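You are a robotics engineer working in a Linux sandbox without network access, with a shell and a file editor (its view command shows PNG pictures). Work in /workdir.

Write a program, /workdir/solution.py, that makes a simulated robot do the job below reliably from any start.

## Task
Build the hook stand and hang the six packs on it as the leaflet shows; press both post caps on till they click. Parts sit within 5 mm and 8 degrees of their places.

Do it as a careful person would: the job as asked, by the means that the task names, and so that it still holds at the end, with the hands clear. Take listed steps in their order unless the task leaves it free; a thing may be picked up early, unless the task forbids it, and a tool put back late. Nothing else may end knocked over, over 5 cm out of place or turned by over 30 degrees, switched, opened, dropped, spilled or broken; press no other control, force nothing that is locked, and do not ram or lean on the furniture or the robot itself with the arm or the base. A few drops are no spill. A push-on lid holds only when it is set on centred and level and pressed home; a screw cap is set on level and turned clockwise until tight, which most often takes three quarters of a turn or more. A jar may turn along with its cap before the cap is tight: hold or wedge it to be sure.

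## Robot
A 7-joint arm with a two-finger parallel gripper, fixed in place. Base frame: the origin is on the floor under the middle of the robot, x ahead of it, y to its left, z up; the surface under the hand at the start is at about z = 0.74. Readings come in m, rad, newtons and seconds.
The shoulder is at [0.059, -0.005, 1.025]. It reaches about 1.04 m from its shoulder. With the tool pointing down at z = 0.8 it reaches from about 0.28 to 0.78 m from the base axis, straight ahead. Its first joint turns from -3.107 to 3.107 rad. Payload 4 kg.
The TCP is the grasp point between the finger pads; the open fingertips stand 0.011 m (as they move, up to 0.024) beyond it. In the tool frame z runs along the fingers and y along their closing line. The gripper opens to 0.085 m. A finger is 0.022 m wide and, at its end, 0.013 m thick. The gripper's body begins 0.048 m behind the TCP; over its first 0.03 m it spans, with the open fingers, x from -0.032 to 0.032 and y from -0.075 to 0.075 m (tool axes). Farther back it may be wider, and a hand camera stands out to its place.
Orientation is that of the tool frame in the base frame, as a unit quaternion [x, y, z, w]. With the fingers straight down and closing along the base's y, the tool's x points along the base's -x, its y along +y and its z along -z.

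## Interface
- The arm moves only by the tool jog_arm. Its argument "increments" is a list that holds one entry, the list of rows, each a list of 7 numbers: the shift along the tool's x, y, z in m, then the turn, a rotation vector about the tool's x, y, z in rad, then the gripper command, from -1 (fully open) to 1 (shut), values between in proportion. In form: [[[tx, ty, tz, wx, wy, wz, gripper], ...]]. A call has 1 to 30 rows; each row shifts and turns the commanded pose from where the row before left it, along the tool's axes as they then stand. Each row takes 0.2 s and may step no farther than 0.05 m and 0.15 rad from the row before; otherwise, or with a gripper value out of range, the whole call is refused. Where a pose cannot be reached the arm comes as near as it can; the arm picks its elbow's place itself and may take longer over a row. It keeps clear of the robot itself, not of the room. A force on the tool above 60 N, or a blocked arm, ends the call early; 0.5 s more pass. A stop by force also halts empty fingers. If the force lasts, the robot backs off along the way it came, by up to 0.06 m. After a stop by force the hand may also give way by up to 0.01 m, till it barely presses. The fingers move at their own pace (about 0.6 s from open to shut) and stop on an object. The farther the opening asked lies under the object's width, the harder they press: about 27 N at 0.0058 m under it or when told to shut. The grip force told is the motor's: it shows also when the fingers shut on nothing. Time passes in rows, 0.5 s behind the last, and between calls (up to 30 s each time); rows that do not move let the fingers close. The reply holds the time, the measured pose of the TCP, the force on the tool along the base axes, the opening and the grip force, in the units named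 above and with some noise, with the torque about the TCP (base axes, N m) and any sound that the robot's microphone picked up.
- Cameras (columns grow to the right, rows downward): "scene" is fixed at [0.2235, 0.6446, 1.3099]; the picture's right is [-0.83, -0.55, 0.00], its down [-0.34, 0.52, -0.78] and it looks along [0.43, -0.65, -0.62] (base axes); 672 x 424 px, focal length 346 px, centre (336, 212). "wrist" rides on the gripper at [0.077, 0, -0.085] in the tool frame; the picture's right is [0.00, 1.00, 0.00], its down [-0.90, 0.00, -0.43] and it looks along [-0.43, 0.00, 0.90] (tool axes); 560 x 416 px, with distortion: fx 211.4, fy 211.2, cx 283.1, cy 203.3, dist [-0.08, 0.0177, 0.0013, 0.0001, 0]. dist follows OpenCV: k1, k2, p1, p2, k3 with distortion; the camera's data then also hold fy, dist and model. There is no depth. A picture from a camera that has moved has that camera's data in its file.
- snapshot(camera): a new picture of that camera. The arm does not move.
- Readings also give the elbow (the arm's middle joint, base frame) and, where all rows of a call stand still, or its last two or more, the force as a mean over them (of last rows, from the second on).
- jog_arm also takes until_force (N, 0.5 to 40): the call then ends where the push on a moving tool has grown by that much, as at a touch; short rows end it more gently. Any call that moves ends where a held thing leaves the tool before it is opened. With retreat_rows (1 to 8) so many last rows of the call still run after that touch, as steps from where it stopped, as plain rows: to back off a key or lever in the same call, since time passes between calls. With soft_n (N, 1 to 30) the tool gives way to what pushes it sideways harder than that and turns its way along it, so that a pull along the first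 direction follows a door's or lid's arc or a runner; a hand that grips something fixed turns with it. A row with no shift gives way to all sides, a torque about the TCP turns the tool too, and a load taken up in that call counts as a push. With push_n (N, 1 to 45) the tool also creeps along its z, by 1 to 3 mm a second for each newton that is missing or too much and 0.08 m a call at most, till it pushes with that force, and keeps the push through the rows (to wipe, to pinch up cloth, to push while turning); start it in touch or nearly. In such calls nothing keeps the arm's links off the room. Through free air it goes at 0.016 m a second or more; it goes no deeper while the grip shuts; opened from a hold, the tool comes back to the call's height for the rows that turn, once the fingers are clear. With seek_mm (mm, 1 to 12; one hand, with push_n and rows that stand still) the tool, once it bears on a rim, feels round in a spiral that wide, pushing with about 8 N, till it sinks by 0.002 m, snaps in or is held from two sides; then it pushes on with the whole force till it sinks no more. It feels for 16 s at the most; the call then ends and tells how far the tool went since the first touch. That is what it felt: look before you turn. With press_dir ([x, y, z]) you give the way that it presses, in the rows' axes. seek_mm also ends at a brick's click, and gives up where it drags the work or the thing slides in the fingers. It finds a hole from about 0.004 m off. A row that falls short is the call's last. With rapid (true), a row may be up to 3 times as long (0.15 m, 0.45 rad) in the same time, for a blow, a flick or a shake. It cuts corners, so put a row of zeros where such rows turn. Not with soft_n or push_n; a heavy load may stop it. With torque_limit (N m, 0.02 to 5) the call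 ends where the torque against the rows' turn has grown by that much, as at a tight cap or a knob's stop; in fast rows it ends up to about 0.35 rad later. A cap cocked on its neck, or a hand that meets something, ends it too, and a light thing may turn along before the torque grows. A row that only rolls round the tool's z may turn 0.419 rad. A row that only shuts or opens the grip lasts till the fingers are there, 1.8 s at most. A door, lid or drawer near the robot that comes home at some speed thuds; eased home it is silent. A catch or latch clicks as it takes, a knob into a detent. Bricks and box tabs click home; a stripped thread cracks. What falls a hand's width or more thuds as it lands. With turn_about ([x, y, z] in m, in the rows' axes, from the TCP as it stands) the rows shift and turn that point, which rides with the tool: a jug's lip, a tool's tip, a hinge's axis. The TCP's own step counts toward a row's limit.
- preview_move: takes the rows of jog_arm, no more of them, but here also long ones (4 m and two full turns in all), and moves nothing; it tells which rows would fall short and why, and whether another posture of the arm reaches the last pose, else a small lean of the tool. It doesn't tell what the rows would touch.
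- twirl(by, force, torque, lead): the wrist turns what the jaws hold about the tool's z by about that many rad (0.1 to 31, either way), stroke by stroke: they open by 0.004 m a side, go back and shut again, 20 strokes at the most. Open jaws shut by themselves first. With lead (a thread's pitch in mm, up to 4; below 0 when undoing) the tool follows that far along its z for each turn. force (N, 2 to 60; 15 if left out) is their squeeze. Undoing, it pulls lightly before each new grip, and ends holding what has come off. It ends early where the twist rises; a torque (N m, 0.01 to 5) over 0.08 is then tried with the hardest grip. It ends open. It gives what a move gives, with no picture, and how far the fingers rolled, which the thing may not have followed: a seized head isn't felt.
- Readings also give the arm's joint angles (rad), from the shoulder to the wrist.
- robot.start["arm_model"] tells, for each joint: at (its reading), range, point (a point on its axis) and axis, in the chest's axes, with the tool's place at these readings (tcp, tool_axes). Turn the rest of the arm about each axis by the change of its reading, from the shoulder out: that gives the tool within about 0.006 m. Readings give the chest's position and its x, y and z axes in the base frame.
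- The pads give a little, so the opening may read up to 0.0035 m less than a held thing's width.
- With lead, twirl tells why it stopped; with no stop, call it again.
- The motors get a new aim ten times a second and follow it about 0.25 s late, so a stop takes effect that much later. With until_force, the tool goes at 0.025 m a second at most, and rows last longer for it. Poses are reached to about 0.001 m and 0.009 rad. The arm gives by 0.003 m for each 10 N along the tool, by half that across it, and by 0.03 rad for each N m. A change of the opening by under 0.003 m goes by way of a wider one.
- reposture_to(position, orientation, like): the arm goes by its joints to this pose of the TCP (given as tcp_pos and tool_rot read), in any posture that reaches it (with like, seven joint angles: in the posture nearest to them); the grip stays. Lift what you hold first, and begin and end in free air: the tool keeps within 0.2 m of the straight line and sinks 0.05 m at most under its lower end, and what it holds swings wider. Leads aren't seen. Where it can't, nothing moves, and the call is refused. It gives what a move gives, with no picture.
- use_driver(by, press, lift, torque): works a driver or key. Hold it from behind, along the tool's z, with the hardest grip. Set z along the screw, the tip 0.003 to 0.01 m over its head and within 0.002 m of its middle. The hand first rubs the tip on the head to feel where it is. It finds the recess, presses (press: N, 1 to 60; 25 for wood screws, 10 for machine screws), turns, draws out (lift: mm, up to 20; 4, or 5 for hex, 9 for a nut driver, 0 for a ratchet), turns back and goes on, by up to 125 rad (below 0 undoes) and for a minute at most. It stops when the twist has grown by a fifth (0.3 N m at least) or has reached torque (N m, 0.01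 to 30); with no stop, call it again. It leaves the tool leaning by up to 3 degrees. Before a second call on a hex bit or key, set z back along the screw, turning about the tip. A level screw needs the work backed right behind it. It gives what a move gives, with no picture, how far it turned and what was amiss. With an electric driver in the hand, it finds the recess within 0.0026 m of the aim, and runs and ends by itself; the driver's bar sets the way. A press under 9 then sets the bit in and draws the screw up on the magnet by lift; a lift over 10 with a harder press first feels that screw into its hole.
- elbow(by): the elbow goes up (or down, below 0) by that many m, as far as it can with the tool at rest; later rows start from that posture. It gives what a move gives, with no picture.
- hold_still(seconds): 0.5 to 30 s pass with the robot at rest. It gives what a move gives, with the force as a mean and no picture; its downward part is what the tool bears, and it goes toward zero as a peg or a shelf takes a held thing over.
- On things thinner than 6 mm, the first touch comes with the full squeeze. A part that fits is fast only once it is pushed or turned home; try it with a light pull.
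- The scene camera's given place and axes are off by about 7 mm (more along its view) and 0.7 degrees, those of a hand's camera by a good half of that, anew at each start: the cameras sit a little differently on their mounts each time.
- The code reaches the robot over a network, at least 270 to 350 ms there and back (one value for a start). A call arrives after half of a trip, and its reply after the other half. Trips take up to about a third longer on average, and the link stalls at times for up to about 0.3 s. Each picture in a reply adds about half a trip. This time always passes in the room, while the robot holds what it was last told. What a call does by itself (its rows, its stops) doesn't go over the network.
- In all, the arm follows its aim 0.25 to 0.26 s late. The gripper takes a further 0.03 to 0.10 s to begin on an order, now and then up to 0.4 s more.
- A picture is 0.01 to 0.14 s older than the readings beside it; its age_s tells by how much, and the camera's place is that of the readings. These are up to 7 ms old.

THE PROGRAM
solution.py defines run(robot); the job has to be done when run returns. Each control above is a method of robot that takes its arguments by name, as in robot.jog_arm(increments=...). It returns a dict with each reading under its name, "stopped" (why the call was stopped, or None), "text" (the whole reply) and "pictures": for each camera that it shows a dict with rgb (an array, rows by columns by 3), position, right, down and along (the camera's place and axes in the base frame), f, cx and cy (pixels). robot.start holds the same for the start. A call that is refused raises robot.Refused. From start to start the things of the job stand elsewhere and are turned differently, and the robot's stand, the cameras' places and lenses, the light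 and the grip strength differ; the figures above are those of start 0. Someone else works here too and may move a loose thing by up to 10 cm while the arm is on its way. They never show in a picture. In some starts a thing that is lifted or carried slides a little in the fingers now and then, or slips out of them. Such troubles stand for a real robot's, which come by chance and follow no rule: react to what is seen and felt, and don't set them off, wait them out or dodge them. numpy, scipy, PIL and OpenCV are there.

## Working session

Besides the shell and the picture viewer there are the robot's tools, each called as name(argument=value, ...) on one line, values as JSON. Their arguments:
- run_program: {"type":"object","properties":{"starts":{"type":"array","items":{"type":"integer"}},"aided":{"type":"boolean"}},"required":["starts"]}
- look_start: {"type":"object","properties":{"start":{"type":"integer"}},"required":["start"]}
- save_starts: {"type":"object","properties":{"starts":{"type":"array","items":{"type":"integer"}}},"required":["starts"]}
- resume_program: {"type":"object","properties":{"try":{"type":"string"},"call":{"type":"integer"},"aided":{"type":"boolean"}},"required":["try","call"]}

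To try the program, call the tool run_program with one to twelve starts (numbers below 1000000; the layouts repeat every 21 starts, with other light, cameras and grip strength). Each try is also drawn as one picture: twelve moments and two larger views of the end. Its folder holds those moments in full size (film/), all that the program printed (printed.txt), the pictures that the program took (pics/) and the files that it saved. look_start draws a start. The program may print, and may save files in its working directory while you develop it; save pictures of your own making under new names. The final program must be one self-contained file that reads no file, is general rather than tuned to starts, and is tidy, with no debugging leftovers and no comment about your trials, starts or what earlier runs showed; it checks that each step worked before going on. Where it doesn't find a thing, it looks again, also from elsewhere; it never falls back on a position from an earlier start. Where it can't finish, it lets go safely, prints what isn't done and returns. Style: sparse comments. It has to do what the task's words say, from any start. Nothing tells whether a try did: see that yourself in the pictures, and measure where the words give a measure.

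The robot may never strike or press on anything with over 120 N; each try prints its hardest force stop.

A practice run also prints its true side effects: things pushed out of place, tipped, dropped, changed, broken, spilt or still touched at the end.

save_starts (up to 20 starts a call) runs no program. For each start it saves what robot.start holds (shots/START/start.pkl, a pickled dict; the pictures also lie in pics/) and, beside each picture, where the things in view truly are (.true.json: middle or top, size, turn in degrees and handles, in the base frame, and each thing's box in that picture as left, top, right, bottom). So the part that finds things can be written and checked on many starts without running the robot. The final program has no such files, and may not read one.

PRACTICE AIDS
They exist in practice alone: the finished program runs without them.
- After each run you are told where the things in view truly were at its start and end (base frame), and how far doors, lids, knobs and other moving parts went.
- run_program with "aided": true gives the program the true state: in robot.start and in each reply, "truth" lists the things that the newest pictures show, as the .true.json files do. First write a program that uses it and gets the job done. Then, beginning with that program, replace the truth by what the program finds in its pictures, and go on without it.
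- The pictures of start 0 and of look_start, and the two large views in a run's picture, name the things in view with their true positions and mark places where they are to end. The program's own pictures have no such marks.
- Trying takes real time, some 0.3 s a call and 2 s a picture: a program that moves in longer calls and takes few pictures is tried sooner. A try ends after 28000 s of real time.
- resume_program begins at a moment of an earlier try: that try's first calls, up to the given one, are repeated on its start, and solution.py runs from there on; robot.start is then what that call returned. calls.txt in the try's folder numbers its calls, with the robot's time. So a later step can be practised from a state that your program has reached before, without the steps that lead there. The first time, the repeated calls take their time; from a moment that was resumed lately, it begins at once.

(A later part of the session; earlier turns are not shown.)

```bash
cd /workdir && sed -n 1,330p src/i_work.py
```

```text
# ---------------------------------------------------------------- handling parts

STEADY = {'hook': [rot(X, 0.07)] + tilted(Y, 90, -90, 135, -135), 'cap': tilted(X, 0, 90), 'post': tilted(X, 0, 90),
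          'bar': tilted(X, 0, 90), 'sign': tilted(X, 0, 90)}
SITE = bulk(box(140, (28, 52), (0, 212)), box(105, (-62, 45), (78, 200)))
FINGERS = bulk(Solid(np.concatenate([solid.corners for solid in hand_solids(0)[:6:5]]) / MM))
PACK_RESTS = tilted(X, 0, 90) + tilted(Y, 90)


def varied(grips, cost, count):
    """The cheapest few grips that differ in the way that the hand points."""
    chosen = []
    for g in np.argsort(cost)[:np.isfinite(cost).sum()]:
        if all(np.abs(grips.T[g, :3, :3] - grips.T[k, :3, :3]).max() > 0.2 for k in chosen):
            chosen.append(g)
    return np.array(chosen[:count], int)


def grounded(kind, T):
    """T with the part's middle over the origin and its lowest point at that level."""
    T = pose(R=T[:3, :3]) @ pose(-kind.body.centre)
    return shifted(T, -Z * apply(T, kind.body.corners)[:, 2].min())


def turned_like(kind, T, like):
    middle = pose(kind.body.centre)
    return pose((T @ middle)[:3, 3], like[:3, :3]) @ inv(middle)


def barred(kind, T):
    """For each grip inf if the bench is in its way when the part rests as at T, else 0."""
    grips, poses = GRIPS[kind.name], grounded(kind, T) @ kind.some_twins
    room = [gap(hand_cloud(w), poses @ G, [(GROUND, np.eye(4))], 2 * MM).max() for G, w in zip(grips.T, grips.width)]
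    return np.where(np.array(room) > 1.5 * MM, 0, np.inf)


def cheapest(cost, stances, q):
    best = cost.argmin(0), np.arange(cost.shape[1])
    return cost[best], stances[best], q[best]


def upward(T):
    return np.stack([lifted(T, 45), T], -3)


class Handling(Scene):
    """Picking up, carrying and setting down. A path is a list of poses that lead a part to where it rests."""

    def __init__(self, robot):
        super().__init__(robot)
        self.shaken, self.grip = False, None

    def grip_costs(self, kind, path, things, firm=True):
        """For each grip its least cost on the path, with the tool's pose in the part's frame and the angles for that."""
        grips, twins = GRIPS[kind.name], kind.twins[:, None]
        cost, q = hold_costs(self.arm, path @ twins, grips.T, grips.width, things, grips.loose & firm)
        return cheapest(cost, twins @ grips.T, q)

    def skew_costs(self, part, things):
        """Like grip_costs, for a hand that is turned or leant off the part's faces: shutting it then turns the part."""
        grips, twins = GRIPS[part.kind.name], part.kind.some_twins[:, None]
        tools = part.T @ twins @ grips.T
        pads = tools[..., :3, 3] + tools[..., :3, 2] * (finger_tip(grips.width)[:, None] - 6) * MM
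        skews = tilted(Z, -30, -15, 15, 30) + tilted(unit(np.cross(part.centre, Z)), 10, 20)
        tools = np.concatenate([pose(pads) @ skew @ pose(-pads) @ tools for skew in skews])
        cost, q = hold_costs(self.arm, upward(np.eye(4))[None], tools.reshape(-1, 4, 4), np.tile(grips.width + 16, len(tools)),
                             things + [(part.kind.body, part.T)])
        return cheapest(cost.reshape(len(tools), -1) + 3, inv(part.T) @ tools, q.reshape(len(tools), -1, 7))

    def free_spots(self, part, count, shun):
        """Places on the bench with room round them, the handiest first."""
        grid = np.array([(x, y, 0) for x in range(-160, 330, 20) for y in range(-740, 250, 20)]) * MM
        things = self.obstacles(part)[1:] + [(bulk(box(150, (-110, 75), 50)), self.stand)]
        spots, costs = [], []
        for floor in (0, 8 * MM):
            points = apply(self.tray, grid) + Z * floor
            room = np.min([shape.depth(apply(inv(T), points + Z * 2 * MM)).min(1) for shape, T in things
                           if not floor or shape not in (TRAY, BOARD)], 0)
            if floor:
                room = np.minimum(room, np.minimum(np.minimum(grid[:, 0] + 0.04, 0.125 - grid[:, 0]), 0.115 - np.abs(grid[:, 1])))
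            for p, r in zip(points[room > 0.03], room[room > 0.03]):
                if shun is None or np.linalg.norm(p - shun) > 0.17:
                    spots.append(p)
                    costs.append(((np.hypot(*p[:2]) - 0.5) / 0.15) ** 2 - 40 * min(r, 0.085) + np.linalg.norm(p - part.centre))
        chosen = []
        for k in np.argsort(costs):
            if all(np.linalg.norm(spots[k] - p) > 0.07 for p in chosen):
                chosen.append(spots[k])
        return chosen[:count]

    def stopovers(self, part, shun=None):
        """For each way of resting, the poses in which the part can be set down, each with its twins."""
        kind = part.kind
        for spots, rest in itertools.product(np.array_split(self.free_spots(part, 16, shun), 4), STEADY.get(kind.name, PACK_RESTS)):
            T = grounded(kind, rest)
            yaws = np.arange(0, 360 if rest[2, 2] < 0.5 else 360 / len(kind.twins), 30) * DEG
            poses = (pose(np.reshape(spots, (-1, 1, 3))) @ rot(Z, yaws) @ T).reshape(-1, 4, 4)
            clear = gap(shape_cloud(kind.body), lifted(poses, 7), self.obstacles(part), 10 * MM) > 4 * MM
            x, y, z = np.moveaxis(apply(inv(self.tray) @ poses, kind.body.corners), -1, 0)
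            poses = poses[clear & (x.min(1) > -0.195) & ((z.min(1) < 4 * MM) | (np.abs(y).max(1) < 0.115))]
            if len(poses):
                yield poses[:, None] @ kind.some_twins

    def stop_costs(self, stops, grips, widths, things):
        """The cost of each grip at each twin of each stopover."""
        cost = hold_costs(self.arm, upward(stops.reshape(-1, 4, 4)), grips, widths, things)[0]
        lying = np.arccos(np.clip(stops[..., 2, 2], -1, 1))
        return cost.reshape(*stops.shape[:2], len(grips)) + 0.6 * lying[..., None]

    def pick_costs(self, part, path, *gone):
        grips, things = GRIPS[part.kind.name], self.obstacles(part, *gone)
        cost, stance, q = self.grip_costs(part.kind, path, things)
        if ((cost + grips.cost).min() > 4.5 or part.failed) and not part.slot:
            options = self.grip_costs(part.kind, path, things, False), self.skew_costs(part, things)
            cost, stance, q = cheapest(*map(np.array, zip(*options)))
        for g in part.failed:
            cost = cost + 2 * (np.abs(grips.T[:, :3, :3] - grips.T[g, :3, :3]).max((1, 2)) < 0.3)
        return cost + grips.cost, stance, q

    def plan(self, part, pick, place_cost, shun):
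        """The cheapest way to bring the part on: its cost, the first grip, and a stopover or None.

        pick and place_cost are what each grip costs where the part is and where it is to go.
        """
        grips, things = GRIPS[part.kind.name], self.obstacles(part) + [(SITE, self.stand)]
        g = (pick + np.minimum(place_cost, 99)).argmin()
        cost, stop = pick[g] + place_cost[g] if shun is None else np.inf, None
        indirect = np.minimum(place_cost, 8 + barred(part.kind, np.eye(4))) if cost > 7 else None
        for tried, stops in enumerate(self.stopovers(part, shun) if cost > 7 else ()):
            if cost < (9 if tried < 3 else 13) and tried:
                break
            onward = (place_cost if stops[0, 0, 2, 2] > 0.5 else indirect) + grips.cost
            unusable = barred(part.kind, stops[0, 0])
            down, up = varied(grips, pick + unusable, 6), varied(grips, onward + unusable, 10)
            if not len(down):
                continue
            first = self.stop_costs(stops, grips.T[down], grips.width[down], things) + pick[down]
            total, able = np.full(len(stops), 30.0), np.isfinite(first).any((1, 2))
            if len(up) and able.any():
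                second = self.stop_costs(stops[able], grips.T[up], grips.width[up], things) + onward[up]
                total[able] = np.minimum(second.min((1, 2)), 30)
            total += 2 + first.min((1, 2))
            k = total.argmin()
            if total[k] < cost:
                twin, j = divmod(first[k].argmin(), len(down))
                cost, g, stop = total[k], down[j], stops[k, twin]
        return cost, g, stop

    def pushes(self, part, way):
        """Poses of the shut hand, just short of a part, from which it would push that squarely along the way."""
        def room(ahead=0):
            return gap(cloud, inv(shifted(tools, way * ahead * MM)) @ part.T, [(FINGERS, np.eye(4))], 15 * MM) / MM

        count, cloud = 3000, shape_cloud(part.kind.body)
        leans = RANDOM.normal(size=(count, 3)) * (0.4, 0.3, 0) - Y * np.clip(2.5 * np.hypot(*part.centre[:2]) - 1.3, 0, 1)
        tips = rot(Z, heading(part.centre)) @ pose(R=turn(leans)) @ rot(X, np.pi) @ rot(Z, RANDOM.uniform(-np.pi, np.pi, count))
        points = RANDOM.choice(apply(part.T, cloud.points.reshape(-1, 3)), count) + RANDOM.normal(size=(count, 3)) * 5 * MM
        tools = pose(points - way * 30 * MM) @ tips @ at(z=-finger_tip(0))
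        tools = shifted(tools, np.outer(points[:, 2] - apply(tools, FINGERS.corners)[..., 2].min(1), Z))
        tools = tools[self.arm.kin.guesses(tools)[1] & (points[:, 2] > TABLE + 2 * MM)]
        for _ in range(4):
            tools = shifted(tools, np.outer(room() - 6, way) * MM)
        tools = tools[room(11) < -2]
        for back in (0, 20, 40):
            tools = tools[gap(hand_cloud(0), tools @ at(z=-back), [(part.kind.body, part.T)], 5 * MM) > 4 * MM]
        return tools

    def nudges(self, part):
        """Ways to slide a loose part, as cost, tool pose, angles and shift."""
        kind, things = part.kind, self.obstacles(part)
        for way in rot(Z, np.arange(16) * np.pi / 8)[:, :3, 0]:
            steps = np.outer(range(0, 90, 5), way) * MM
            room = gap(shape_cloud(kind.body), shifted(lifted(part.T, 3), steps), things[1:], 30 * MM)
            ends = [k for k in (4, 9, 16) if room[:k + 1].min() > min(room[0], 0) - 1 * MM]
            tools = self.pushes(part, way) if ends else ()
            for k in ends if len(tools) else ():
                cost, q = (row[0] for row in hold_costs(self.arm, pose(steps[k + 1::-1])[None], tools, np.zeros(len(tools)), things))
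                cost += 4 * np.abs(np.cross(way, tools[:, :3, 3] + tools[:, :3, 2] * 20 * MM - part.centre)[:, 2]) / kind.body.radius
                for back in (25, BACK):
                    cost[gap(hand_cloud(0), shifted(tools @ at(z=-back), steps[k]), things, 3 * MM) < 2 * MM] = np.inf
                best, centre = cost.argmin(), part.centre + steps[k]
                if np.isfinite(cost[best]):
                    grip = self.grip_costs(kind, upward(shifted(part.T, steps[k])), things, False)[0] + GRIPS[kind.name].cost
                    place = 3 * self.hazard(centre[None])[0] - 100 * room[k] + 30 * abs(np.hypot(*centre[:2]) - 0.55)
                    yield cost[best] + min(grip.min(), 14) + place, tools[best], q[best], steps[k]

    def nudge(self, part):
        """Slides a part that is hard to grip to a better place with the shut fingertips; says whether it could."""
        arm, best = self.arm, min(self.nudges(part), key=lambda option: option[0], default=None)
        note('nudge', part.kind.name, best and best[0], best and best[3])  #dbg
        if not best:
            return False
        _, tool, q, shift = best
        play = unit(shift) * 6 * MM
        part.duds.append(part.centre)
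        arm.fingers(0)
        arm.approach(tool @ at(z=-BACK), q)
        if arm.line(tool, until_force=5, step=0.01):
            arm.line(shifted(tool, play + shift), until_force=6, step=0.004)
            part.T = shifted(part.T, (arm.T[:3, 3] - tool[:3, 3] - play) * (1, 1, 0))
            note('nudged', bool(arm.stopped), (arm.T[:3, 3] - tool[:3, 3]) * 1000, arm.force)  #dbg
            arm.line(shifted(arm.T, -play))
        arm.line(arm.T @ at(z=-BACK))
        return True

    def roomiest(self, openings, way):
        """The first of the openings that leaves the hand room on its way, else the one that leaves most."""
        return max(openings, key=lambda w: gap(hand_cloud(w), way, self.obstacles()[1:], 3.5 * MM).min())

    def pick(self, part, path, g, stance, q):
        """Takes hold of the part with grip g, the tool at stance in the part's frame, and runs the path backwards.

        Says whether the part sits in the fingers as the grip has it; a hand that comes askew may fail to turn it.
        """
        arm, kind = self.arm, part.kind
        grip, width = GRIPS[kind.name].T[g], GRIPS[kind.name].width[g]
        way = np.array([part.T @ stance @ at(z=-back) for back in (0, 15, 30, BACK)])
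        wide = self.roomiest(width + np.array((22, 16, 12, 8, 28)), way)
        arm.fingers(wide)
        arm.approach(way[-1], q)
        pic = arm.look()
        judge = self.judge(kind, part.pics + [pic], part)
        T = judge.trim(part.T, judge.pics)[0]
        here, mark = judge.fit(T, [pic])
        note('pick', kind.name, g, mark, np.array(kind.off(here, T)) * 1000, twist(inv(part.T) @ T) * 1000, part=(part, T))  #dbg
        if mark < min(part.least, SURE) or kind.off(here, T)[0] > 5 * MM:
            raise part.missed('the part has moved')
        T = turned_like(kind, T, part.T) if part.slot else self.settled(part, kind.aligned(T, part.T))
        path, part.T, goal = T @ inv(part.T) @ path, T, T @ stance
        deepest = goal @ at(z=3 * (width == 2 * ROD_RADIUS))
        arm.line(goal @ at(z=15 - BACK))
        arm.line(deepest, until_force=5, step=0.01)
        blocked = arm.stopped and apply(inv(arm.T), goal[:3, 3])[2] > 3 * MM
        if not arm.stopped:
            arm.settle(deepest)
        if not blocked:
            arm.fingers(0)
        note('grip', blocked, width, arm.opening, arm.reply['finger_force'], arm.force, twist(inv(goal) @ arm.T) * 1000)  #dbg
        square, askew = arm.opening < width + 2.5, kind.off(goal @ inv(grip), T)[1] > 0.1
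        if blocked or arm.opening < max(width - 4.5, 1) or not (square or askew and arm.opening < width + 12):
            part.failed.append(g)
            arm.fingers(wide)
            arm.line(goal @ at(z=-BACK))
            raise part.missed('the fingers did not get hold of the part')
        hold = grip @ untwist(twist(inv(goal) @ arm.T) * [1, 0, 1, 0, 1, 0]) if square else inv(T) @ arm.T
        self.held, self.grip, arm.load = part, g, (kind.body, inv(hold))
        self.vacate(part)
        if not arm.line(*(path[-2::-1] @ inv(T) @ arm.T), until_force=15, step=0.01):
            note('stuck', arm.stopped, arm.force)  #dbg
            arm.pause()
            part.failed.append(g)
            arm.line(goal, until_force=5, step=0.01)
            self.release()
            raise part.missed('the part is caught')
        part.least, part.duds = SURE, []
        if self.slipped():
            self.check_hold(arm.look())
            arm.line(lifted(arm.T, 35), until_force=10)
        return square

    def slipped(self):
        """Whether the fingers have come to hold a thinner piece of the part."""
        return self.arm.opening < GRIPS[self.held.kind.name].width[self.grip] - 4.5

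    def vacate(self, part):
        if part.slot:
            part.slot.part, part.slot.done, self.shaken = None, False, True
        part.slot = None

    def bring(self, path, twins):
        """Carries the held part to the start of the path; gives the twin of it that is to be run."""
        arm = self.arm
        paths, grip = path @ np.array(twins)[:, None], inv(arm.load[1])
        cost, q = hold_costs(arm, paths, grip[None], [round(arm.opening)], self.obstacles(), need=0.3 * MM)
        k = cost[:, 0].argmin()
        if not np.isfinite(cost[k, 0]):
            raise Trouble('the part cannot be put there as it is held')
        arm.approach(paths[k, 0] @ grip, q[k, 0])
        return twins[k]

    def check_hold(self, pic):
        """Sees whether the part has slid or swung in the fingers; gives the share of its edges that were found."""
        def attempt(start, aside, slide, spin, reach, favour):
            plumb = pose(tool[:3, 3], axes_from(down, np.cross(tool[:3, 1], down)))
            A, share = fit(kind.edges, start, [pic], (aside, 0.3, slide, 0.3, spin, 0.3), plumb, reach=reach)
            return [(share + favour, A)] * (share > 0.4)

        kind, tool = self.held.kind, pic.tool
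        T, down = tool @ self.arm.load[1], unit(tool[:3, 1] * tool[2, 1] - Z)
        slides = shifted(T, np.outer(range(0, 70, 5), down) * MM)
        if self.slipped():
            room = gap(hand_cloud(self.arm.opening + 4), inv(slides) @ tool, [(kind.body, np.eye(4))])
            slides = slides[np.argmax(room > -0.5 * MM):]
        T = slides[0]
        tight, share = fit(kind.edges, T, [pic], (0.7, 0.2, 0.7, 0.3, 1, 0.3), tool)
        found = [(share + 0.06, tight)] + attempt(T, 1.2, 0.6, 1, 6, 0.06) + attempt(T, 5, 5, 8, 24, -0.06)
        for start in slides[:5]:
            found += attempt(start, 0.6, 2.5, 1.2, 8, 0.03)
        share, best = max(found, key=lambda f: f[0] - 15 * kind.off(f[1], T)[0])
        if share < CERTAIN:
            for start in slides[1:7]:
                found += attempt(start, 2, 2.5, 3, 10, 0)
            pads = tool @ at(z=finger_tip(self.arm.opening) - 6)
            for swing in tilted(Y, *both_ways(20, 40, 60, 80)):
                found += attempt(pads @ swing @ inv(pads) @ T, 5, 5, 8, 24, -0.08)
            share, best = max(found, key=lambda f: f[0])
        note('in hand', found[0][0], share, twist(inv(tool) @ best @ inv(self.arm.load[1])) * 1000, part=(self.held, best))  #dbg
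        self.arm.load = (kind.body, inv(tool) @ best)
        return share

    def release(self):
        arm, part = self.arm, self.held
        arm.ease()
        part.T, part.pics = arm.T @ arm.load[1], []
        wide = self.roomiest(arm.opening + np.array((10, 8, 6)), arm.T @ np.array([at(z=-back) for back in (0, 15, 30)]))
        arm.load = self.held = None
        arm.fingers(wide)
        arm.line(arm.T @ at(z=-25), until_force=8, step=0.01)
        arm.line(arm.T @ at(z=25 - BACK))

    def set_down(self, T):
        arm = self.arm
        self.bring(upward(lifted(T, 3)), [np.eye(4)])
        self.check_hold(arm.look())
        tool = T @ inv(arm.load[1])
        if arm.line(lifted(tool, 12), until_force=4):
            arm.line(lifted(tool, -10), until_force=2, step=0.002)
        note('set down', arm.stopped, twist(inv(T) @ arm.T @ arm.load[1]) * 1000)  #dbg
```

```bash
cd /workdir && sed -n 330,720p src/i_work.py
```

```text
        note('set down', arm.stopped, twist(inv(T) @ arm.T @ arm.load[1]) * 1000)  #dbg
        self.release()

    def set_aside(self):
        """Sets the held part down at the best free place, if need be in a way in which it will tip over."""
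        arm, part = self.arm, self.held
        part.T, part.doubts = arm.T @ arm.load[1], 3
        for stops in self.stopovers(part):
            cost = self.stop_costs(lifted(stops, 3), inv(arm.load[1])[None], [round(arm.opening)], self.obstacles())
            if np.isfinite(cost.min()):
                return self.set_down(stops.reshape(-1, 4, 4)[cost.argmin()])
        low = apply(part.T, part.kind.body.corners)[:, 2].min()
        poses = np.array([pose(spot + Z * (0.06 - low)) @ rot(Z, yaw) @ pose(-part.centre * [1, 1, 0]) @ arm.T
                          for spot in self.free_spots(part, 4, None) for yaw in np.arange(8) * np.pi / 4])
        k, q = arm.choose(poses, np.arange(len(poses)) // 8 * 0.3)
        if k is not None:
            arm.travel(q)
        self.let_down()

    def let_down(self):
        self.arm.line(lifted(self.arm.T, -400), until_force=2, step=0.005)
        self.release()

    def empty_hand(self):
        """After trouble: leaves the hand empty. Gives the part that fell from it, if one did."""
        arm = self.arm
        for put in (self.set_aside, self.set_aside, self.let_down):
            with contextlib.suppress(Trouble):
                arm.pause()
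                if arm.load:
                    put()
            if not arm.load:
                break
        fallen, self.held, arm.load = self.held, None, None
        if fallen:
            fallen.T, fallen.last = None, arm.T[:3, 3]
        if fallen and fallen.kind.name == 'post':
            with contextlib.suppress(Trouble):
                arm.line(lifted(arm.T, 60), until_force=8)
        return fallen


# ---------------------------------------------------------------- the job

class Slot:
    """A place on the stand: the kind of part, where it ends in the stand's frame, and how far above it sets off."""

    def __init__(self, step, name, x, y, z, rise=0):
        self.step, self.kind, self.goal, self.rise = step, KINDS[name], at(x, y, z), rise
        self.hangs, self.clips, self.column = not rise, name in ('hook', 'sign'), x
        self.part, self.done = None, False


COLUMNS = (('blue', -80), ('orange', 0), ('green', 80))
CLIPPED = dict(loose=(1.5, 1, 1, 1, 1, 2), pivot=Z * CLIP_DEPTH * MM)
DROOP = at(z=CLIP_DEPTH) @ rot(X, 0.045) @ at(z=-CLIP_DEPTH)
SLIDE = 15 * MM
PATIENCE = 40


def leaflet_steps():
    return ([Slot('a post', 'post', x, POST_Y, POST_Z, 90) for x in (-POST_X, POST_X)]
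            + [Slot('the notched bar', 'bar', 0, POST_Y, BAR_Z, 56)]
            + [Slot('a post cap', 'cap', x, POST_Y, CAP_Z, 25) for x in (-POST_X, POST_X)]
            + [Slot('a hook', 'hook', x, POST_Y, CLIP_Z, 40) for _, x in COLUMNS]
            + [Slot(f'the {row} {colour} pack', colour, x, y, PACK_Z)
               for row, y in (('rear', 9), ('front', -25)) for colour, x in COLUMNS]
            + [Slot('the header sign', 'sign', 0, POST_Y, CLIP_Z, 42)])


class Job(Handling):
    def __init__(self, robot):
        super().__init__(robot)
        self.slots = leaflet_steps()

    def hook_of(self, slot):
        return next(s.part for s in self.slots if s.kind.name == 'hook' and s.column == slot.column)

    def later(self, slot):
        return [s.part for s in self.slots[self.slots.index(slot) + 1:] if s.part]

    def in_front(self, slot):
        """The packs that have to be off before the slot can be filled or emptied."""
        return [part for part in self.later(slot) if part.slot.hangs and part.slot.column == slot.column]

    def way_in(self, slot):
        if not slot.hangs:
            return self.top @ slot.goal @ np.array([at(z=slot.rise), at()])
        root, bend, tip, rest = apply(self.hook_of(slot).T, np.r_[ROD, [(0, slot.goal[1, 3] / MM - POST_Y, ROD[0, 2])]] * MM)
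        R = axes_from(Z, np.cross(root - bend, Z))
        holes = [tip - R[:, 1] * 35 * MM, tip - R[:, 1] * 3 * MM, bend + Z * MM, rest, rest - Z * (HOLE_RADIUS - ROD_RADIUS - 1) * MM]
        return np.array([pose(hole, R) @ at(z=-HOLE_Z) for hole in holes])

    def way_out(self, part):
        """The path by which a part came to where it is."""
        if not part.slot:
            return upward(part.T)
        if not part.slot.hangs:
            return np.array([lifted(part.T, part.slot.rise), part.T])
        return np.array([*(part.kind.aligned(T, part.T) for T in self.way_in(part.slot)[:3]), lifted(part.T, 4), part.T])

    def blocker(self, cost, point, suspects):
        """One of the fewest suspects whose going brings cost(*gone) down; those on the stand go only if they must."""
        far = {part: np.linalg.norm(part.centre - point) - part.kind.body.radius for part in suspects if not part.lost
               and (not part.slot or part.slot.hangs or part.slot.clips)}
        gone = sorted([part for part in sorted(far, key=far.get)[:9] if far[part] < 0.17],
                      key=lambda part: (self.slots.index(part.slot) if part.slot else 99, -far[part]))
        least = cost(*gone)
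        for part in list(gone) if np.isfinite(least) else ():
            others = [other for other in gone if other is not part]
            now = cost(*others)
            if now < (30 if part.slot else max(least + 3, 7)):
                gone, least = others, now if part.slot else least
        return gone[-1] if gone and np.isfinite(least) else None

    def take(self, part, place_cost, shun=None, depth=0):
        """Picks the part up, or else moves what is in its way; says whether it is now held as place_cost wishes."""
        path = self.way_out(part)
        pick, stance, q = self.pick_costs(part, path)
        if pick.min() > 9 and depth < 2:
            other = self.blocker(lambda *gone: self.pick_costs(part, path, *gone)[0].min(), part.centre,
                                 self.loose() + self.later(part.slot) if part.slot else [p for p in self.parts if p is not part])
            note('blocked', part.kind.name, pick.min(), other and other.kind.name)  #dbg
            if other:
                self.move(other, part.centre, depth + 1)
                return False
        if not part.slot and (not np.isfinite(pick.min()) or len(part.duds) % 3 == 2) and self.nudge(part):
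            return False
        if not np.isfinite(pick.min()):
            raise part.missed('there is no room for the hand')
        cost, g, stop = self.plan(part, pick, place_cost, shun)
        note('plan', part.kind.name, cost, g, stop is not None, np.isfinite(place_cost).sum(), place_cost.min())  #dbg
        if not self.pick(part, path, g, stance[g], q[g]) or not np.isfinite(cost):
            self.set_aside()
        elif stop is not None:
            self.set_down(stop)
        return self.held is not None

    def move(self, part, point, depth=0):
        """Takes a step towards having the part stand free, away from the point."""
        if part.slot:
            part = ([part] + self.in_front(part.slot))[-1]
        else:
            self.locate(part)
            self.check_neighbours(part)
        note('move', part.kind.name, bool(part.slot))  #dbg
        self.take(part, np.zeros(len(GRIPS[part.kind.name].T)), point, depth)

    def fetch(self, slot):
        """Takes a step towards having a part for the slot in hand; says whether it is, and held so that it can go in."""
        def place_costs(*gone):
            return self.grip_costs(kind, way_in, self.obstacles(*gone))[0]

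        def effort(part):
            if part.lost:
                return 60
            if kind.name == 'post':
                return np.linalg.norm(part.centre - way_in[-1, :3, 3])
            pick = self.pick_costs(part, upward(part.T))[0]
            return min((pick + place_cost).min(), pick.min() + 8, 50)

        kind, way_in = slot.kind, self.way_in(slot)
        choice, place_cost = [part for part in self.loose() if part.kind is kind], place_costs()
        part = min(choice, key=effort) if len(choice) > 1 else choice[0]
        self.locate(part)
        self.check_neighbours(part)
        place_cost, point = place_costs(part), apply(way_in[-1], kind.body.centre)
        other = next((other for other in self.loose(part) if not other.lost
                      and gap(shape_cloud(kind.body), way_in, [(other.kind.body, other.T)]).min() < 8 * MM), None)
        if not other and place_cost.min() > 7:
            other = self.blocker(lambda *gone: place_costs(part, *gone).min(), point, self.loose(part) + self.later(slot))
        if other:
            self.move(other, point)
            return False
        if not np.isfinite(place_cost.min()):
            raise Trouble('the hand cannot get to its place')
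        return self.take(part, place_cost)

    def push_in(self, slot, tools):
        """Pushes the held part down into its slot; says whether it got to the bottom, as far as touch can tell."""
        def push(aside):
            arm.line(shifted(tools[-1], along * aside + down * slack), until_force=22 if cap else 10, step=0.004)
            note('in', aside * 1000, bool(arm.stopped), twist(inv(tools[-1]) @ arm.T) * 1000, arm.force, arm.clicked)  #dbg
            return short()

        def probe(aside):
            arm.line(*[shifted(tools[-1], along * x - down * (max(depths.values()) + 7 * MM))
                       for x in ((arm.aim[:3, 3] - tools[-1, :3, 3]) @ along, aside)], until_force=10, step=0.005)
            return push(aside)

        def short():
            return (tools[-1, :3, 3] - arm.T[:3, 3]) @ down

        arm, cap, along, down = self.arm, slot.kind.name == 'cap', self.top[:3, 0], -self.top[:3, 2]
        arm.clicked, slack = False, 2 * SLIDE if slot.kind.name == 'post' else SLIDE
        depths = {0: push(0)}
        if cap and arm.clicked:
            return True
        if depths[0] < SLIDE / 2 - slack:
            return False
        if slot.clips and 3 * MM < depths[0] < SLIDE:
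            # Either it stands on a tooth of the bar or it has slid in the fingers.
            for aside in np.array((4, -4, 8, -8)) * MM:
                depths[aside] = probe(aside)
                if depths[aside] < depths[0] - 3 * MM:
                    return True
            return probe(0) < max(depths.values()) - 2 * MM
        if short() > 3 * MM:
            before, stuck = arm.T, short()
            arm.jog(np.zeros((3, 6)), push_n=14, seek_mm=5, press_dir=(down @ arm.T[:3, :3]).tolist())
            if short() > stuck - 1.5 * MM:
                arm.line(before)
            note('seek', arm.stopped, short() * 1000, arm.force, arm.clicked)  #dbg
        return (arm.clicked or short() < 6 * MM) if cap else short() < slack

    def thread(self, tools):
        """Runs the held pack along its hook; says whether it got to its place."""
        arm = self.arm
        before = between(tools[0], tools[1], 4)[2]
        if arm.line(before, until_force=3):
            arm.settle(before, [0 * X, apply(arm.load[1], Z * HOLE_Z * MM)])
        arm.line(*tools[1:], until_force=3, step=0.005)
        note('thread', bool(arm.stopped), (arm.T[:3, 3] - tools[-1, :3, 3]) @ self.stand[:3, :3] * 1000, arm.force)  #dbg
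        return np.linalg.norm(arm.T[:2, 3] - tools[-1, :2, 3]) < 2 * MM

    def seat(self, slot):
        arm, sure = self.arm, False
        for _ in range(3):
            twin = self.bring(self.way_in(slot), slot.kind.twins)
            pic, before = arm.look(), arm.load[1]
            if self.check_hold(pic) < 0.4 and len(self.held.failed) < 2:
                self.held.failed.append(self.grip)
                raise Trouble('the part is not held as it should be')
            if apart(before, arm.load[1])[1] > 8 * DEG:
                continue
            if not sure and not self.check_stand([pic]):
                sure = True
                continue
            tools = self.way_in(slot) @ twin @ inv(arm.load[1])
            arm.line(tools[0], until_force=5)
            if not slot.hangs:
                arm.settle(tools[0], [0 * X, arm.load[1][:3, 3]])
            if self.thread(tools) if slot.hangs else self.push_in(slot, tools):
                slot.part, self.held.slot = self.held, slot
                return self.release()
            arm.pause()
            behind = [T for T in tools[-2::-1] if not slot.hangs or (T[:3, 3] - arm.T[:3, 3]) @ self.stand[:3, 1] < 0]
            arm.line(*behind or [tools[0]], until_force=15, step=0.01)
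            sure = False
        raise Trouble('the part does not go in')

    def press(self, slot):
        """Presses a cap home with the shut fingertips."""
        arm, grip = self.arm, at(z=20 + finger_tip(0)) @ rot(X, np.pi)
        paths = upward(self.top @ slot.goal) @ np.array(ROUND)[:, None]
        cost, q = hold_costs(arm, paths, grip[None], [0], self.obstacles(slot.part))
        k = cost[:, 0].argmin()
        if not np.isfinite(cost[k, 0]):
            raise Trouble('the cap is out of reach')
        arm.fingers(0)
        arm.approach(paths[k, 0] @ grip, q[k, 0])
        arm.line(lifted(paths[k, 1], -10) @ grip, until_force=5, step=0.004)
        if arm.stopped:
            arm.jog(np.zeros((8, 6)), push_n=32)
        note('press', arm.stopped, (arm.T[2, 3] - (paths[k, 1] @ grip)[2, 3]) * 1000, arm.force, arm.clicked)  #dbg
        arm.line(paths[k, 0] @ grip)

    def sight(self, slot, pics, *starts):
        """Where the pictures show a slot's part, its mark, and whether it sits well."""
        kind = slot.kind
        goal = self.way_in(slot)[-1] @ (DROOP if kind.name == 'hook' else at(z=-1) if slot.hangs else at())
        judge = self.judge(kind, pics, slot.part)
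        T, mark = max([judge.trim(goal, pics, **(CLIPPED if slot.clips else {}))] + [judge.trim(T, pics) for T in starts],
                      key=lambda f: f[1])
        far, angle = kind.off(T, goal)
        note('sight', kind.name, mark, far * 1000, angle / DEG, twist(inv(goal) @ kind.aligned(T, goal)) * 1000, part=(slot.part, T))  #dbg
        good = mark > 0.2 and far < 3.8 * MM and angle < 5.5 * DEG
        if slot.hangs and angle < 25 * DEG:
            T = turned_like(kind, T, goal)
        return goal if good and kind.name != 'hook' else T, mark, good

    def verify(self, slot, pics):
        """Sees whether a part sits in its slot, from more sides if need be; one that is not there at all is lost."""
        part = slot.part
        for again in (False, True):
            if again:
                pics = pics + self.portraits(part, 2, 0.8, pics)
                self.check_stand(pics)
            self.follow_lean(pics)
            if slot.hangs:
                hook = self.hook_of(slot)
                T, mark, good = self.sight(hook.slot, pics)
                hook.T = T if good else hook.T
            T, mark, slot.done = self.sight(slot, pics, *[part.T] * again)
            if slot.done:
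                break
        part.T, part.pics = T, pics
        if mark < 0.2:
            for other in self.in_front(slot) * (slot.kind.name == 'hook') + [part]:
                self.vacate(other)
                other.T, other.last = None, other.centre

    def fill(self, slot):
        """Takes the next step towards having the slot filled."""
        note('---', slot.step)  #dbg
        if slot.part or self.in_front(slot):
            return self.move(slot.part or self.in_front(slot)[-1], self.stand[:3, 3])
        if not self.fetch(slot):
            return
        self.seat(slot)
        cap = slot.kind.name == 'cap'
        for _ in range(2):
            if cap and not self.arm.clicked:
                self.press(slot)
        clicked, pics = self.arm.clicked, self.portraits(slot.part, 2, 0.7)
        self.verify(slot, pics)
        if cap and slot.part:
            slot.done = clicked
        for other in self.slots:
            if other.hangs and other.done and other is not slot and abs(other.column - slot.column) < 100:
                _, mark, good = self.sight(other, pics)
                self.shaken |= mark > 0.35 and not good
        self.shaken |= all(s.done for s in self.slots)

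    def review(self):
        """Looks over all that hangs on the bar."""
        note('review')  #dbg
        for slot in self.slots:
            if slot.clips and slot.part:
                pics = self.portraits(slot.part, 2, 0.7)
                for part in [slot.part] + self.in_front(slot):
                    if part.slot:
                        self.verify(part.slot, pics)
        self.shaken = False

    def endangered(self, part):
        """Whether a loose part is where the stand will be, or could hardly be gripped once that is up."""
        if np.linalg.norm(part.centre - self.stand[:3, 3]) > 0.33:
            return False
        free, built = (self.grip_costs(part.kind, upward(part.T), self.fixed + [(BASE, self.stand)] + site)[0].min()
                       for site in ([], [(SITE, self.stand)]))
        note('site', part.kind.name, free, built)  #dbg
        return built > free + 2.5 or gap(shape_cloud(part.kind.body), part.T[None], [(SITE, self.stand)])[0] < 10 * MM

    def advance(self):
        """Does the next thing that needs doing."""
        if self.shaken:
            return self.review()
        for part in self.loose():
            if part.doubts and not part.lost:
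                part.doubts = part.doubts - 1 if self.endangered(part) else 0
                if part.doubts:
                    return self.move(part, self.stand[:3, 3])
        self.fill(next(slot for slot in self.slots if not slot.done))

    def build(self):
        most, patience, reason = 0, PATIENCE, 'the work gets no further'
        while self.shaken or not all(slot.done for slot in self.slots):
            if patience < 0:
                raise Trouble(reason)
            try:
                self.advance()
            except Trouble as trouble:
                note('TROUBLE', trouble, self.arm.stopped)  #dbg
                patience -= 12 if isinstance(trouble, Missing) else 3
                reason, self.shaken, fallen = str(trouble), True, self.empty_hand()
                if fallen:
                    with contextlib.suppress(Trouble):
                        self.locate(fallen)
            done = sum(slot.done for slot in self.slots)
            most, patience = (done, PATIENCE) if done > most else (most, patience - 1)

    def withdraw(self):
        """Lets go of what is held and takes the hand up, clear of everything."""
        self.empty_hand()
        if self.stand is not None:
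            self.arm.view(self.stand[:3, 3], 0.48)


def run(robot):
    job = Job(robot)
    try:
        job.survey()
        job.build()
    except Trouble as trouble:
        print(f'Stopped: {trouble}. Not done:', ', '.join(slot.step for slot in job.slots if not slot.done))
    try:
        job.withdraw()
    except Trouble as trouble:
        print(f'The hand could not be taken clear: {trouble}.')
```

```bash
cd /workdir && cat src/c_x_find.py
```

```text
# ---------------------------------------------------------------- finding things

def tilted(axis, *degrees):
    return [rot(axis, d * DEG) for d in degrees]


class Kind:
    """A sort of thing: its body, its outlines and coloured areas, and the ways in which it may rest."""

    def __init__(self, name, body, edges, areas=None, rests=(np.eye(4),), twins=(), turns=24, flat=False, spots=None):
        self.name, self.body, self.edges, self.rests, self.flat = name, body, edges, rests, flat
        self.twins = np.array([np.eye(4), *twins])
        self.some_twins = self.twins[::len(self.twins) // 8 or 1]
        self.areas = []
        for shape, colour in areas or edges:
            shown = np.nonzero(shape.tint > 0)[0]
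            some = shown[::len(shown) // 130 + 1]
            self.areas.append((shape.skin[some], shape.skin_area[some] * shape.tint[some, None] * len(shown) / len(some), colour))
        self.resting = self._resting(rests, turns)
        self.arms = np.linalg.norm(np.cross((body.corners - body.centre)[:, None], np.eye(3)), axis=2).max(0)
        size = np.ptp(body.corners, axis=0)
        self.length = np.eye(3)[size.argmax()] * (size.max() > 1.8 * np.median(size))
        middle = pose(edges[0][0].centre)
        flips = middle @ rot(X, np.arange(1 + (name in ('post', 'bar', 'cap', 'sign'))) * np.pi) @ inv(middle)
        self.mistaken = flips[:, None] @ pose(np.outer([0, *range(-78, 79, 6)], self.length) * MM)
        self.loose = (8, 8, 0.1, 0.02, 0.02, 3) if flat else (4, 4, 4, *np.clip(6 * MM / self.arms / DEG, 2, 12))
        self.spots = self.areas[0][0][::len(self.areas[0][0]) // 20 + 1] if spots is None else np.array(spots) * MM

    def aligned(self, T, like):
        """Of the poses that look the same as T, the one nearest to like."""
        if len(self.twins) > 2:
            return pose(T[:3, 3], axes_from(T[:3, 2], like[:3, 0]))
        return min((T @ twin for twin in self.twins), key=lambda A: apart(A, like)[1])

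    def off(self, T, goal):
        """How far the middle of the thing at T is from the goal, and how far it is turned."""
        middle = pose(self.body.centre)
        return apart(self.aligned(T, goal) @ middle, goal @ middle)

    def overlaps(self, A, B):
        return np.mean(self.body.depth(apply(inv(B) @ A, shape_cloud(self.body).points.reshape(-1, 3))).min(1) < 2 * MM) > 0.25

    def _resting(self, rests, turns):
        poses, ways = [], []
        for (way, rest), lift in itertools.product(enumerate(rests), (0,) if self.flat else (0, 8 * MM)):
            alike = sum(abs((rest @ twin @ inv(rest))[2, 2] - 1) < 1e-6 for twin in self.twins)
            for k in range(-(-turns // alike)):
                T = rot(Z, k * 2 * np.pi / turns) @ rest @ pose(-self.body.centre)
                T[2, 3] += lift - apply(T, self.body.corners)[:, 2].min()
                poses.append(T), ways.append(way)
        return np.array(poses), np.array(ways)


HALF_TURN = [rot(Z, np.pi)]
ROUND = tilted(Z, *range(15, 360, 15))
KINDS = {kind.name: kind for kind in [
    Kind('base', BASE, [(BASE, 'dark'), (STRIP, 'yellow')], [(STRIP, 'yellow'), (PLATE_FACE, 'slate')], turns=48, flat=True),
    Kind('tray', TRAY, [(TRAY_FACE, 'wood')], twins=HALF_TURN, flat=True),
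    Kind('board', BOARD, [(BOARD_FACE, 'wood')], twins=HALF_TURN, flat=True),
    Kind('leaflet', LEAFLET, [(PANEL, 'dark')], [(PANEL, 'dark'), (MARGIN, 'paper')], flat=True),
    Kind('post', POST, [(POST, 'chrome')], rests=tilted(X, 0, 90), twins=ROUND, turns=48,
         spots=[(0, 0, z) for z in range(5, 190, 12)]),
    Kind('bar', BAR, [(BAR, 'dark')], rests=tilted(X, 0, 90, 180), twins=HALF_TURN, turns=72,
         spots=[(x, 0, z) for x in np.linspace(-128, 128, 11) for z in (8, 20)]),
    Kind('cap', CAP, [(CAP, 'red')], rests=tilted(X, 0, 90, 180), twins=ROUND, turns=8),
    Kind('hook', HOOK, [(HOOK, 'chrome')], turns=48,
         rests=[rot(X, 0.06), rot(X, 0.24) @ rot(Y, np.pi)] + tilted(Y, 90, -90),
         spots=[ROD[0] + s * (ROD[1] - ROD[0]) for s in np.linspace(0.1, 1, 11)] + [(ROD[1] + ROD[2]) / 2]
         + [(x, 0, z) for x in (-5, 5) for z in (22, 36)]),
    Kind('sign', SIGN, [(SIGN_FACE, 'yellow')], None, tilted(X, 0, 90), HALF_TURN, 36),
    *[Kind(colour, PACK, [(PACK, colour)], [(PACK, colour), (PRINT, colour + ' print')],
           tilted(X, 0, 25, 50, 85) + tilted(Y, 90), HALF_TURN, 16)
      for colour in ('blue', 'orange', 'green')]]}


class Judge:
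    """Marks poses of a kind by how well its colours fill its outline in the pictures; about 1 at best."""

    def __init__(self, kind, pics, others, floors=()):
        self.kind, self.pics, self.others, self.floors = kind, pics, others, floors
        self.images = {}

    def image(self, pic, colour):
        if (pic, colour) not in self.images:
            self.images[pic, colour] = pic.evidence(colour) * blank_out(pic, self.others)
        return self.images[pic, colour]

    def cover(self, poses, pics):
        score, whole, centre = np.zeros(len(poses)), 0.0, self.kind.body.centre
        for (points, areas, colour), pic in itertools.product(self.kind.areas, pics):
            rel = inv(pic.T) @ poses
            eye = inv(rel)[:, :3, 3] - centre
            shown = np.maximum(eye @ areas.T - (areas * (points - centre)).sum(1), 0) / (eye ** 2).sum(1, keepdims=True)
            uv = pic.project(*np.swapaxes(rel[:, :3].astype(np.float32) @ np.c_[points, np.ones(len(points))].T.astype(np.float32), 0, 1))
            score += (shown * pic.sample(self.image(pic, colour), uv)).sum(1)
            whole += shown[0] @ (0.05 + pic.sample(np.abs(self.image(pic, colour)), uv[0]))
        return score / max(whole, 1e-12)

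    def polish(self, T, pics, spread=1.0):
        """Jiggles the pose T towards the best cover."""
        body, loose = self.kind.body, not self.kind.flat
        shift, spins = max(6 * MM, 0.09 * body.radius), np.clip(0.012 / self.kind.arms, 0.08, 0.3)
        sigma = np.r_[shift, shift, 5 * MM * loose, spins * [loose, loose, 1]] * spread
        T = T @ pose(body.centre)
        for _ in range(7):
            x = RANDOM.normal(size=(80, 6)) * sigma
            x[0] = 0
            poses = pose(T[:3, 3] + x[:, :3], T[:3, :3] @ turn(x[:, 3:])) @ pose(-body.centre)
            sunk = np.maximum(TABLE - 1 * MM - (poses[:, 2, :3] @ body.corners.T).min(1) - poses[:, 2, 3], 0)
            poses[:, 2, 3] += sunk
            x[:, 2] += sunk
            best = x[np.argsort(-self.cover(poses, pics))[:8]]
            step = best.mean(0)
            T = pose(T[:3, 3] + step[:3], T[:3, :3] @ turn(step[3:]))
            sigma = (0.35 * sigma + 0.5 * np.sqrt(best.var(0) + 0.5 * step ** 2)) * (sigma > 0)
        return T @ pose(-body.centre)

    def ground(self, T, within=15 * MM):
        """The low corners of the thing at T, and how far they are above what lies under them."""
        points = apply(T, self.kind.body.corners)
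        gaps = points[:, 2] - TABLE
        for shape, F in self.floors:
            gaps = np.minimum(gaps, (np.abs(apply(inv(F), points)) - shape.solids[0].corners.max(0)).max(1))
        return points[gaps < within], gaps[gaps < within]

    def fit(self, T, pics, reach=0, loose=None, pivot=None):
        kind = self.kind
        frame = T @ pose(kind.body.centre if pivot is None else pivot)
        return fit(kind.edges, T, pics, loose or kind.loose, frame, self.others, None if kind.flat else self.ground, reach)

    def mark(self, T, share, pics):
        """From 0 to 1. A standing post mirrors the bench, so its colour tells nothing; few things lie upside down."""
        if not share or self.kind.name == 'post' and T[2, 2] > 0.9:
            return 0.7 * share
        return share * soft(self.cover(T[None], pics)[0], 0.2, 1.1) * (0.85 if T[2, 2] < -0.7 else 1)

    def trim(self, T, pics, **options):
        """The pose that the edges give near T, and its mark."""
        found = [self.fit(T, pics, reach, **options) for reach in (0, 10)]
        return max(((T, self.mark(T, share, pics)) for T, share in found), key=lambda f: f[1])

    def refine(self, poses, pics):
        """The best pose that rough ones lead to, and its mark. It is also tried shifted lengthwise and end for end."""
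        poses = np.array([self.polish(T, pics) for T in poses])
        cover = self.cover(poses, pics)
        found = [max((self.trim(T, pics) for T in poses[cover >= cover.max() - 0.12]), key=lambda f: f[1])]
        for flipped, slides in enumerate(found[0][0] @ self.kind.mistaken):
            k = self.cover(slides, pics).argmax()
            if k or flipped:
                found.append(self.trim(slides[k], pics))
        return max(found, key=lambda f: f[1])

    def shoulder(self, T):
        """How plainly a post at T shows a step where its shoulder would be."""
        axis, steps = apply(T, np.outer(SHOULDER + np.arange(-12, 13), Z) * MM), []
        for pic in self.pics:
            side = unit(np.cross(axis - pic.T[:3, 3], T[:3, 2]))
            uv = pic.pixels(axis + side * np.arange(-6, 7)[:, None, None] * MM)
            strip = pic.sample(pic.contrast(None), uv)
            steps.append(np.abs(strip[:, 2:] - strip[:, :-2]).mean((0, 2)).max() * pic.sample(pic.clear, uv).min())
        return np.sqrt(steps).sum()

    def lengthwise(self, T):
        """Finds the ends of a post that lies along T, and which is which."""
        poses = (T @ self.kind.mistaken).reshape(-1, 4, 4)
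        scores = 0.5 * self.cover(poses, self.pics) + [self.fit(A, self.pics)[1] + 0.02 * self.shoulder(A) for A in poses]
        return self.trim(poses[scores.argmax()], self.pics)

    def hollow(self, T):
        """How plainly a cap at T shows the hole in its foot; below 0 if the foot is seen to be closed."""
        score = 0.0
        for pic in self.pics:
            square = unit(T[:3, 3] - pic.T[:3, 3]) @ T[:3, 2]
            middle, rim = (pic.sample(pic.contrast(None), pic.pixels(apply(T @ np.array(ROUND), X * r * MM)))[..., 0] for r in (2.5, 8.5))
            score += square * (square > 0.4) * (0.7 - np.percentile(middle, 25) / (np.median(rim) + 1))
        return score

    def open_end(self, T):
        """Finds which end of a cap that stands or lies along T is the open one."""
        flipped = T @ self.kind.mistaken[1, 0]
        return self.trim(flipped if self.hollow(flipped) > self.hollow(T) else T, self.pics)

    def flanks(self, feet, axes):
        """How plainly the two edges show of a post that rises from each of the feet along its axis."""
        score = 0
        for pic in self.pics:
            side = unit(np.cross(feet - pic.T[:3, 3], axes)) * MM
            for height in range(30, POST_LENGTH, 14):
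                offsets = np.array([-2, 2, -2, 2]) + np.array([-1, -1, 1, 1]) * (8 if height < SHOULDER else 5)
                uv = pic.pixels(feet + axes * height * MM + side * offsets[:, None, None])
                colours = pic.sample(pic.contrast(None), uv)
                steps = np.minimum(np.abs(colours[::2] - colours[1::2]).mean(2), 16) * pic.sample(pic.clear, uv).min(0)
                score = score + np.sqrt(steps.prod(0))
        for shape, T in self.others:
            score *= np.minimum(*(shape.depth(apply(inv(T), feet + axes * height)).min(1) for height in (0.06, 0.13))) > 4 * MM
        return score

    def crossings(self):
        """Feet and axes of the posts whose edges could be a straight line from each of the last two pictures."""
        a, b = self.pics[-2:]
        ends = [a.lines()[:, None], b.lines()[None]]
        normals = np.broadcast_arrays(*(unit(np.cross(rays[..., 0, :], rays[..., 1, :])) for rays in ends))
        axes = np.cross(*normals)
        steep = np.abs(axes[..., 2]) > 0.15
        planes, axes = np.stack([*normals, np.broadcast_to(Z, axes.shape)], -2)[steep], unit(axes * axes[..., 2:])[steep]
        levels = np.c_[planes[:, 0] @ a.T[:3, 3], planes[:, 1] @ b.T[:3, 3], np.full(len(planes), TABLE + 6 * MM)]
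        feet = np.linalg.solve(planes, (levels + np.array([[[s, t, 0]] for s in (-8, 8) for t in (-8, 8)]) * MM)[..., None])[..., 0]
        near = axes[:, 2] > 0.3
        for pic, rays in zip((a, b), ends):
            ray = np.broadcast_to(rays.mean(-2), normals[0].shape)[steep]
            across = np.cross(ray, np.cross(axes, ray))
            near &= np.abs(((pic.T[:3, 3] - feet[0]) * across).sum(1) / (axes * across).sum(1) - 0.1) < 0.1
        return feet[:, near].reshape(-1, 3), np.tile(axes[near], (4, 1))

    def standing(self, area):
        """The best pose in the area of a post that stands on end or leans, and its mark. Only its edges tell of it."""
        score = self.flanks(area.points(1) + Z * 4 * MM, Z).reshape(area.size)
        poses = [pose(area.point(i, j, 4 * MM)) for i, j in peaks(score, 3, 0)[:6]]
        feet, axes = self.crossings() if len(self.pics) > 1 else np.zeros((2, 0, 3))
        for count in (300, 100, 50, 50) if len(feet) else ():
            best = np.argsort(-self.flanks(feet, axes))[:count]
            jolts = RANDOM.normal(size=(2, 12, len(best), 3)) * (2, 2, 0) * MM * np.linspace(0, 1.5, 12)[:, None, None]
            feet, axes = (feet[best] + jolts[0]).reshape(-1, 3), unit(axes[best] + (jolts[1] - jolts[0]) / 0.19).reshape(-1, 3)
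        for k in np.argsort(-self.flanks(feet, axes))[:200] if len(feet) else ():
            T = pose(feet[k], axes_from(axes[k], X))
            poses += [T] * all(self.kind.off(T, other)[0] > 10 * MM for other in poses)
        found = [self.trim(T, self.pics) for T in poses[:12] if area.holds(T[:3, 3])]
        return max(found, key=lambda f: f[1], default=(area.F, 0.0))

    def near(self, point, yaw=np.eye(4), ways=3):
        """The best pose of a thing that rests on about that point in one of its usual ways, and its mark."""
        pics = facing(self.pics, point + Z * 0.02, 5)
        if not pics:
            return pose(point), 0.0
        poses, rests = self.kind.resting
        shifts = np.r_[[0 * X], rot(Z, np.arange(6) * np.pi / 3)[:, :3, 0], 2 * rot(Z, np.arange(6) * np.pi / 3 + 0.5)[:, :3, 0]]
        shifts = shifts[:max(1, 2000 // len(poses))] * 0.16 * self.kind.body.radius
        poses = pose((shifts + point)[:, None]) @ yaw @ poses
        poses, rests = poses.reshape(-1, 4, 4), np.tile(rests, len(shifts))
        cover = self.cover(poses, pics)
        if cover.max() < -0.25:
            return poses[0], 0.0
        order = np.argsort(-cover)
        firsts = order[np.sort(np.unique(rests[order], return_index=True)[1])[:ways]]
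        return self.refine(poses[firsts[cover[firsts] >= cover.max() - 0.25]], pics)

    def propped(self, point, props):
        """Like near, for a thing that leans in any way on the props (shape, pose)."""
        def best(poses, count, sunk):
            poses = poses[np.argsort(-self.cover(poses, pics))[:20 * count]]
            return poses[np.argsort(gap(shape_cloud(body), poses, props) < -sunk, kind='stable')[:count]]

        pics, body = facing(self.pics, point + Z * 0.02, 4), self.kind.body
        if not pics:
            return pose(point), 0.0
        poses = pose(R=Rotation.random(4000, RANDOM).as_matrix()) @ pose(-body.centre)
        x = RANDOM.normal(size=(len(poses), 3)) * 0.3 * body.radius
        x[:, 2] = np.abs(x[:, 2]) / 3 - apply(poses, body.corners)[..., 2].min(1)
        poses = np.array([self.polish(T, pics, 2) for T in best(pose(point + x) @ poses, 12, 8 * MM)])
        T, mark = self.refine(best(poses, 4, 8 * MM), pics)
        return T, mark * (1 if gap(shape_cloud(body), T[None], props)[0] > -4 * MM else 0.5)

    def spots(self, area, count):
        """Places in the area where the kind's colour shows, the likeliest first."""
        kind = self.kind
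        images = [self.image(pic, kind.areas[0][2]) for pic in self.pics]
        levels, rim = {}, int(kind.body.radius / area.cell) + 2
        best = np.full(area.size, -np.inf, np.float32)
        for T in kind.resting[0]:
            total = np.zeros(area.size, np.float32)
            for x, y, z in apply(T, kind.spots):
                h, i, j = np.abs(HEIGHTS - z).argmin(), rim + round(x / area.cell), rim + round(y / area.cell)
                if h not in levels:
                    levels[h] = np.pad(cv2.GaussianBlur(area.level(HEIGHTS[h], self.pics, images), (0, 0), 0.7), rim,
                                       constant_values=-0.5)
                total += levels[h][i:i + area.size[0], j:j + area.size[1]]
            np.maximum(best, total / len(kind.spots), out=best)
        best = cv2.GaussianBlur(best, (0, 0), 0.06 * kind.body.radius / area.cell) if kind.areas[0][2] != 'chrome' else best
        reach = int(np.clip(kind.body.radius * 0.4, 0.01, 0.03) / area.cell)
        return [area.point(i, j) for i, j in peaks(best, reach, -0.65)[:count]]

    def search(self, area, tries, count=1, props=()):
        """Things of the kind in the area as (pose, mark), the surest first; it ends at count sure ones."""
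        found, kept = [self.standing(area)] if self.kind.name == 'post' else [], []
        for point in self.spots(area, tries):
            found.append(self.near(point, pose(R=area.F[:3, :3])))
            if props and found[-1][1] < 0.5:
                found.append(self.propped(point, props))
            kept = []
            for T, mark in sorted(found, key=lambda f: -f[1]):
                if area.holds(apply(T, self.kind.body.centre)) and not any(self.kind.overlaps(T, other) for other, _ in kept):
                    kept.append((T, mark))
            if sum(mark > 0.45 for _, mark in kept) >= count:
                break
        return kept


def peaks(image, reach, least):
    """The cells that are higher than all within reach, the highest first."""
    cells = np.argwhere((image == ndimage.maximum_filter(image, 2 * reach + 1)) & (image > least))
    return cells[np.argsort(-image[tuple(cells.T)])]


def blank_out(pic, things):
    """0 where the things (shape, pose) show in the picture, 1 elsewhere."""
    mask = np.ones(pic.raw.shape[:2], np.float32)
    for shape, T in things:
        for solid in shape.solids:
            uv = pic.pixels(apply(T, solid.outline))
            uv = uv[np.abs(uv).max(1) < 2000]
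            if len(uv) > 2:
                outline = cv2.convexHull(uv.round().astype(np.int32))
                cv2.fillConvexPoly(mask, outline, 0)
                cv2.polylines(mask, [outline], True, 0, 2)
    return mask


class Area:
    """A level rectangle, x by y in the frame F, as a grid of cells."""

    def __init__(self, F, x, y, cell=3 * MM):
        self.F, self.cell, (self.corner, self.far) = F, cell, np.array([x, y]).T
        self.size = tuple(int(np.ceil((b - a) / cell / 8)) * 8 for a, b in (x, y))

    def holds(self, point):
        p = apply(inv(self.F), point)[:2]
        return bool(((p > self.corner) & (p < self.far)).all())

    def point(self, i, j, height=0.0):
        x, y, z = np.broadcast_arrays(self.corner[0] + i * self.cell, self.corner[1] + j * self.cell, height)
        return np.stack([x, y, z], -1) @ self.F[:3, :3].T + self.F[:3, 3]

    def points(self, every):
        return self.point(*np.mgrid[:self.size[0]:every, :self.size[1]:every].reshape(2, -1))

    def level(self, height, pics, images):
        """The mean of what the images show at that height over each cell; near pictures count more."""
        total, weight = 0.0, 0.5
        coarse = self.point(*np.mgrid[-4.5:self.size[0] + 4:8, -4.5:self.size[1] + 4:8], height)
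        for pic, image in zip(pics, images):
            near = 1 / np.linalg.norm(coarse - pic.T[:3, 3], axis=2, keepdims=True)
            maps = cv2.resize(np.dstack([pic.pixels(coarse), near]).astype(np.float32), None, fx=8, fy=8)[8:-8, 8:-8]
            uv = np.ascontiguousarray(maps[..., :2])
            total = total + maps[..., 2] * cv2.remap(image, uv, None, cv2.INTER_LINEAR)
            weight = weight + maps[..., 2] * cv2.remap(pic.clear, uv, None, cv2.INTER_LINEAR)
        return total / weight


HEIGHTS = np.array([4, 9, 14, 20, 27, 36, 47, 60, 75, 92, 120, 160, 210]) * MM


def facing(pics, point, count):
    """The nearest few pictures that show the point."""
    around = point + 0.03 * np.array([0 * X, X, -X, Y, -Y, Z, 2 * Z])
    worth = [pic.sample(pic.clear, pic.pixels(around)).mean() ** 2 / np.linalg.norm(pic.T[:3, 3] - point) for pic in pics]
    return [pics[k] for k in np.argsort(worth)[::-1][:count] if worth[k] > 0.3]
```

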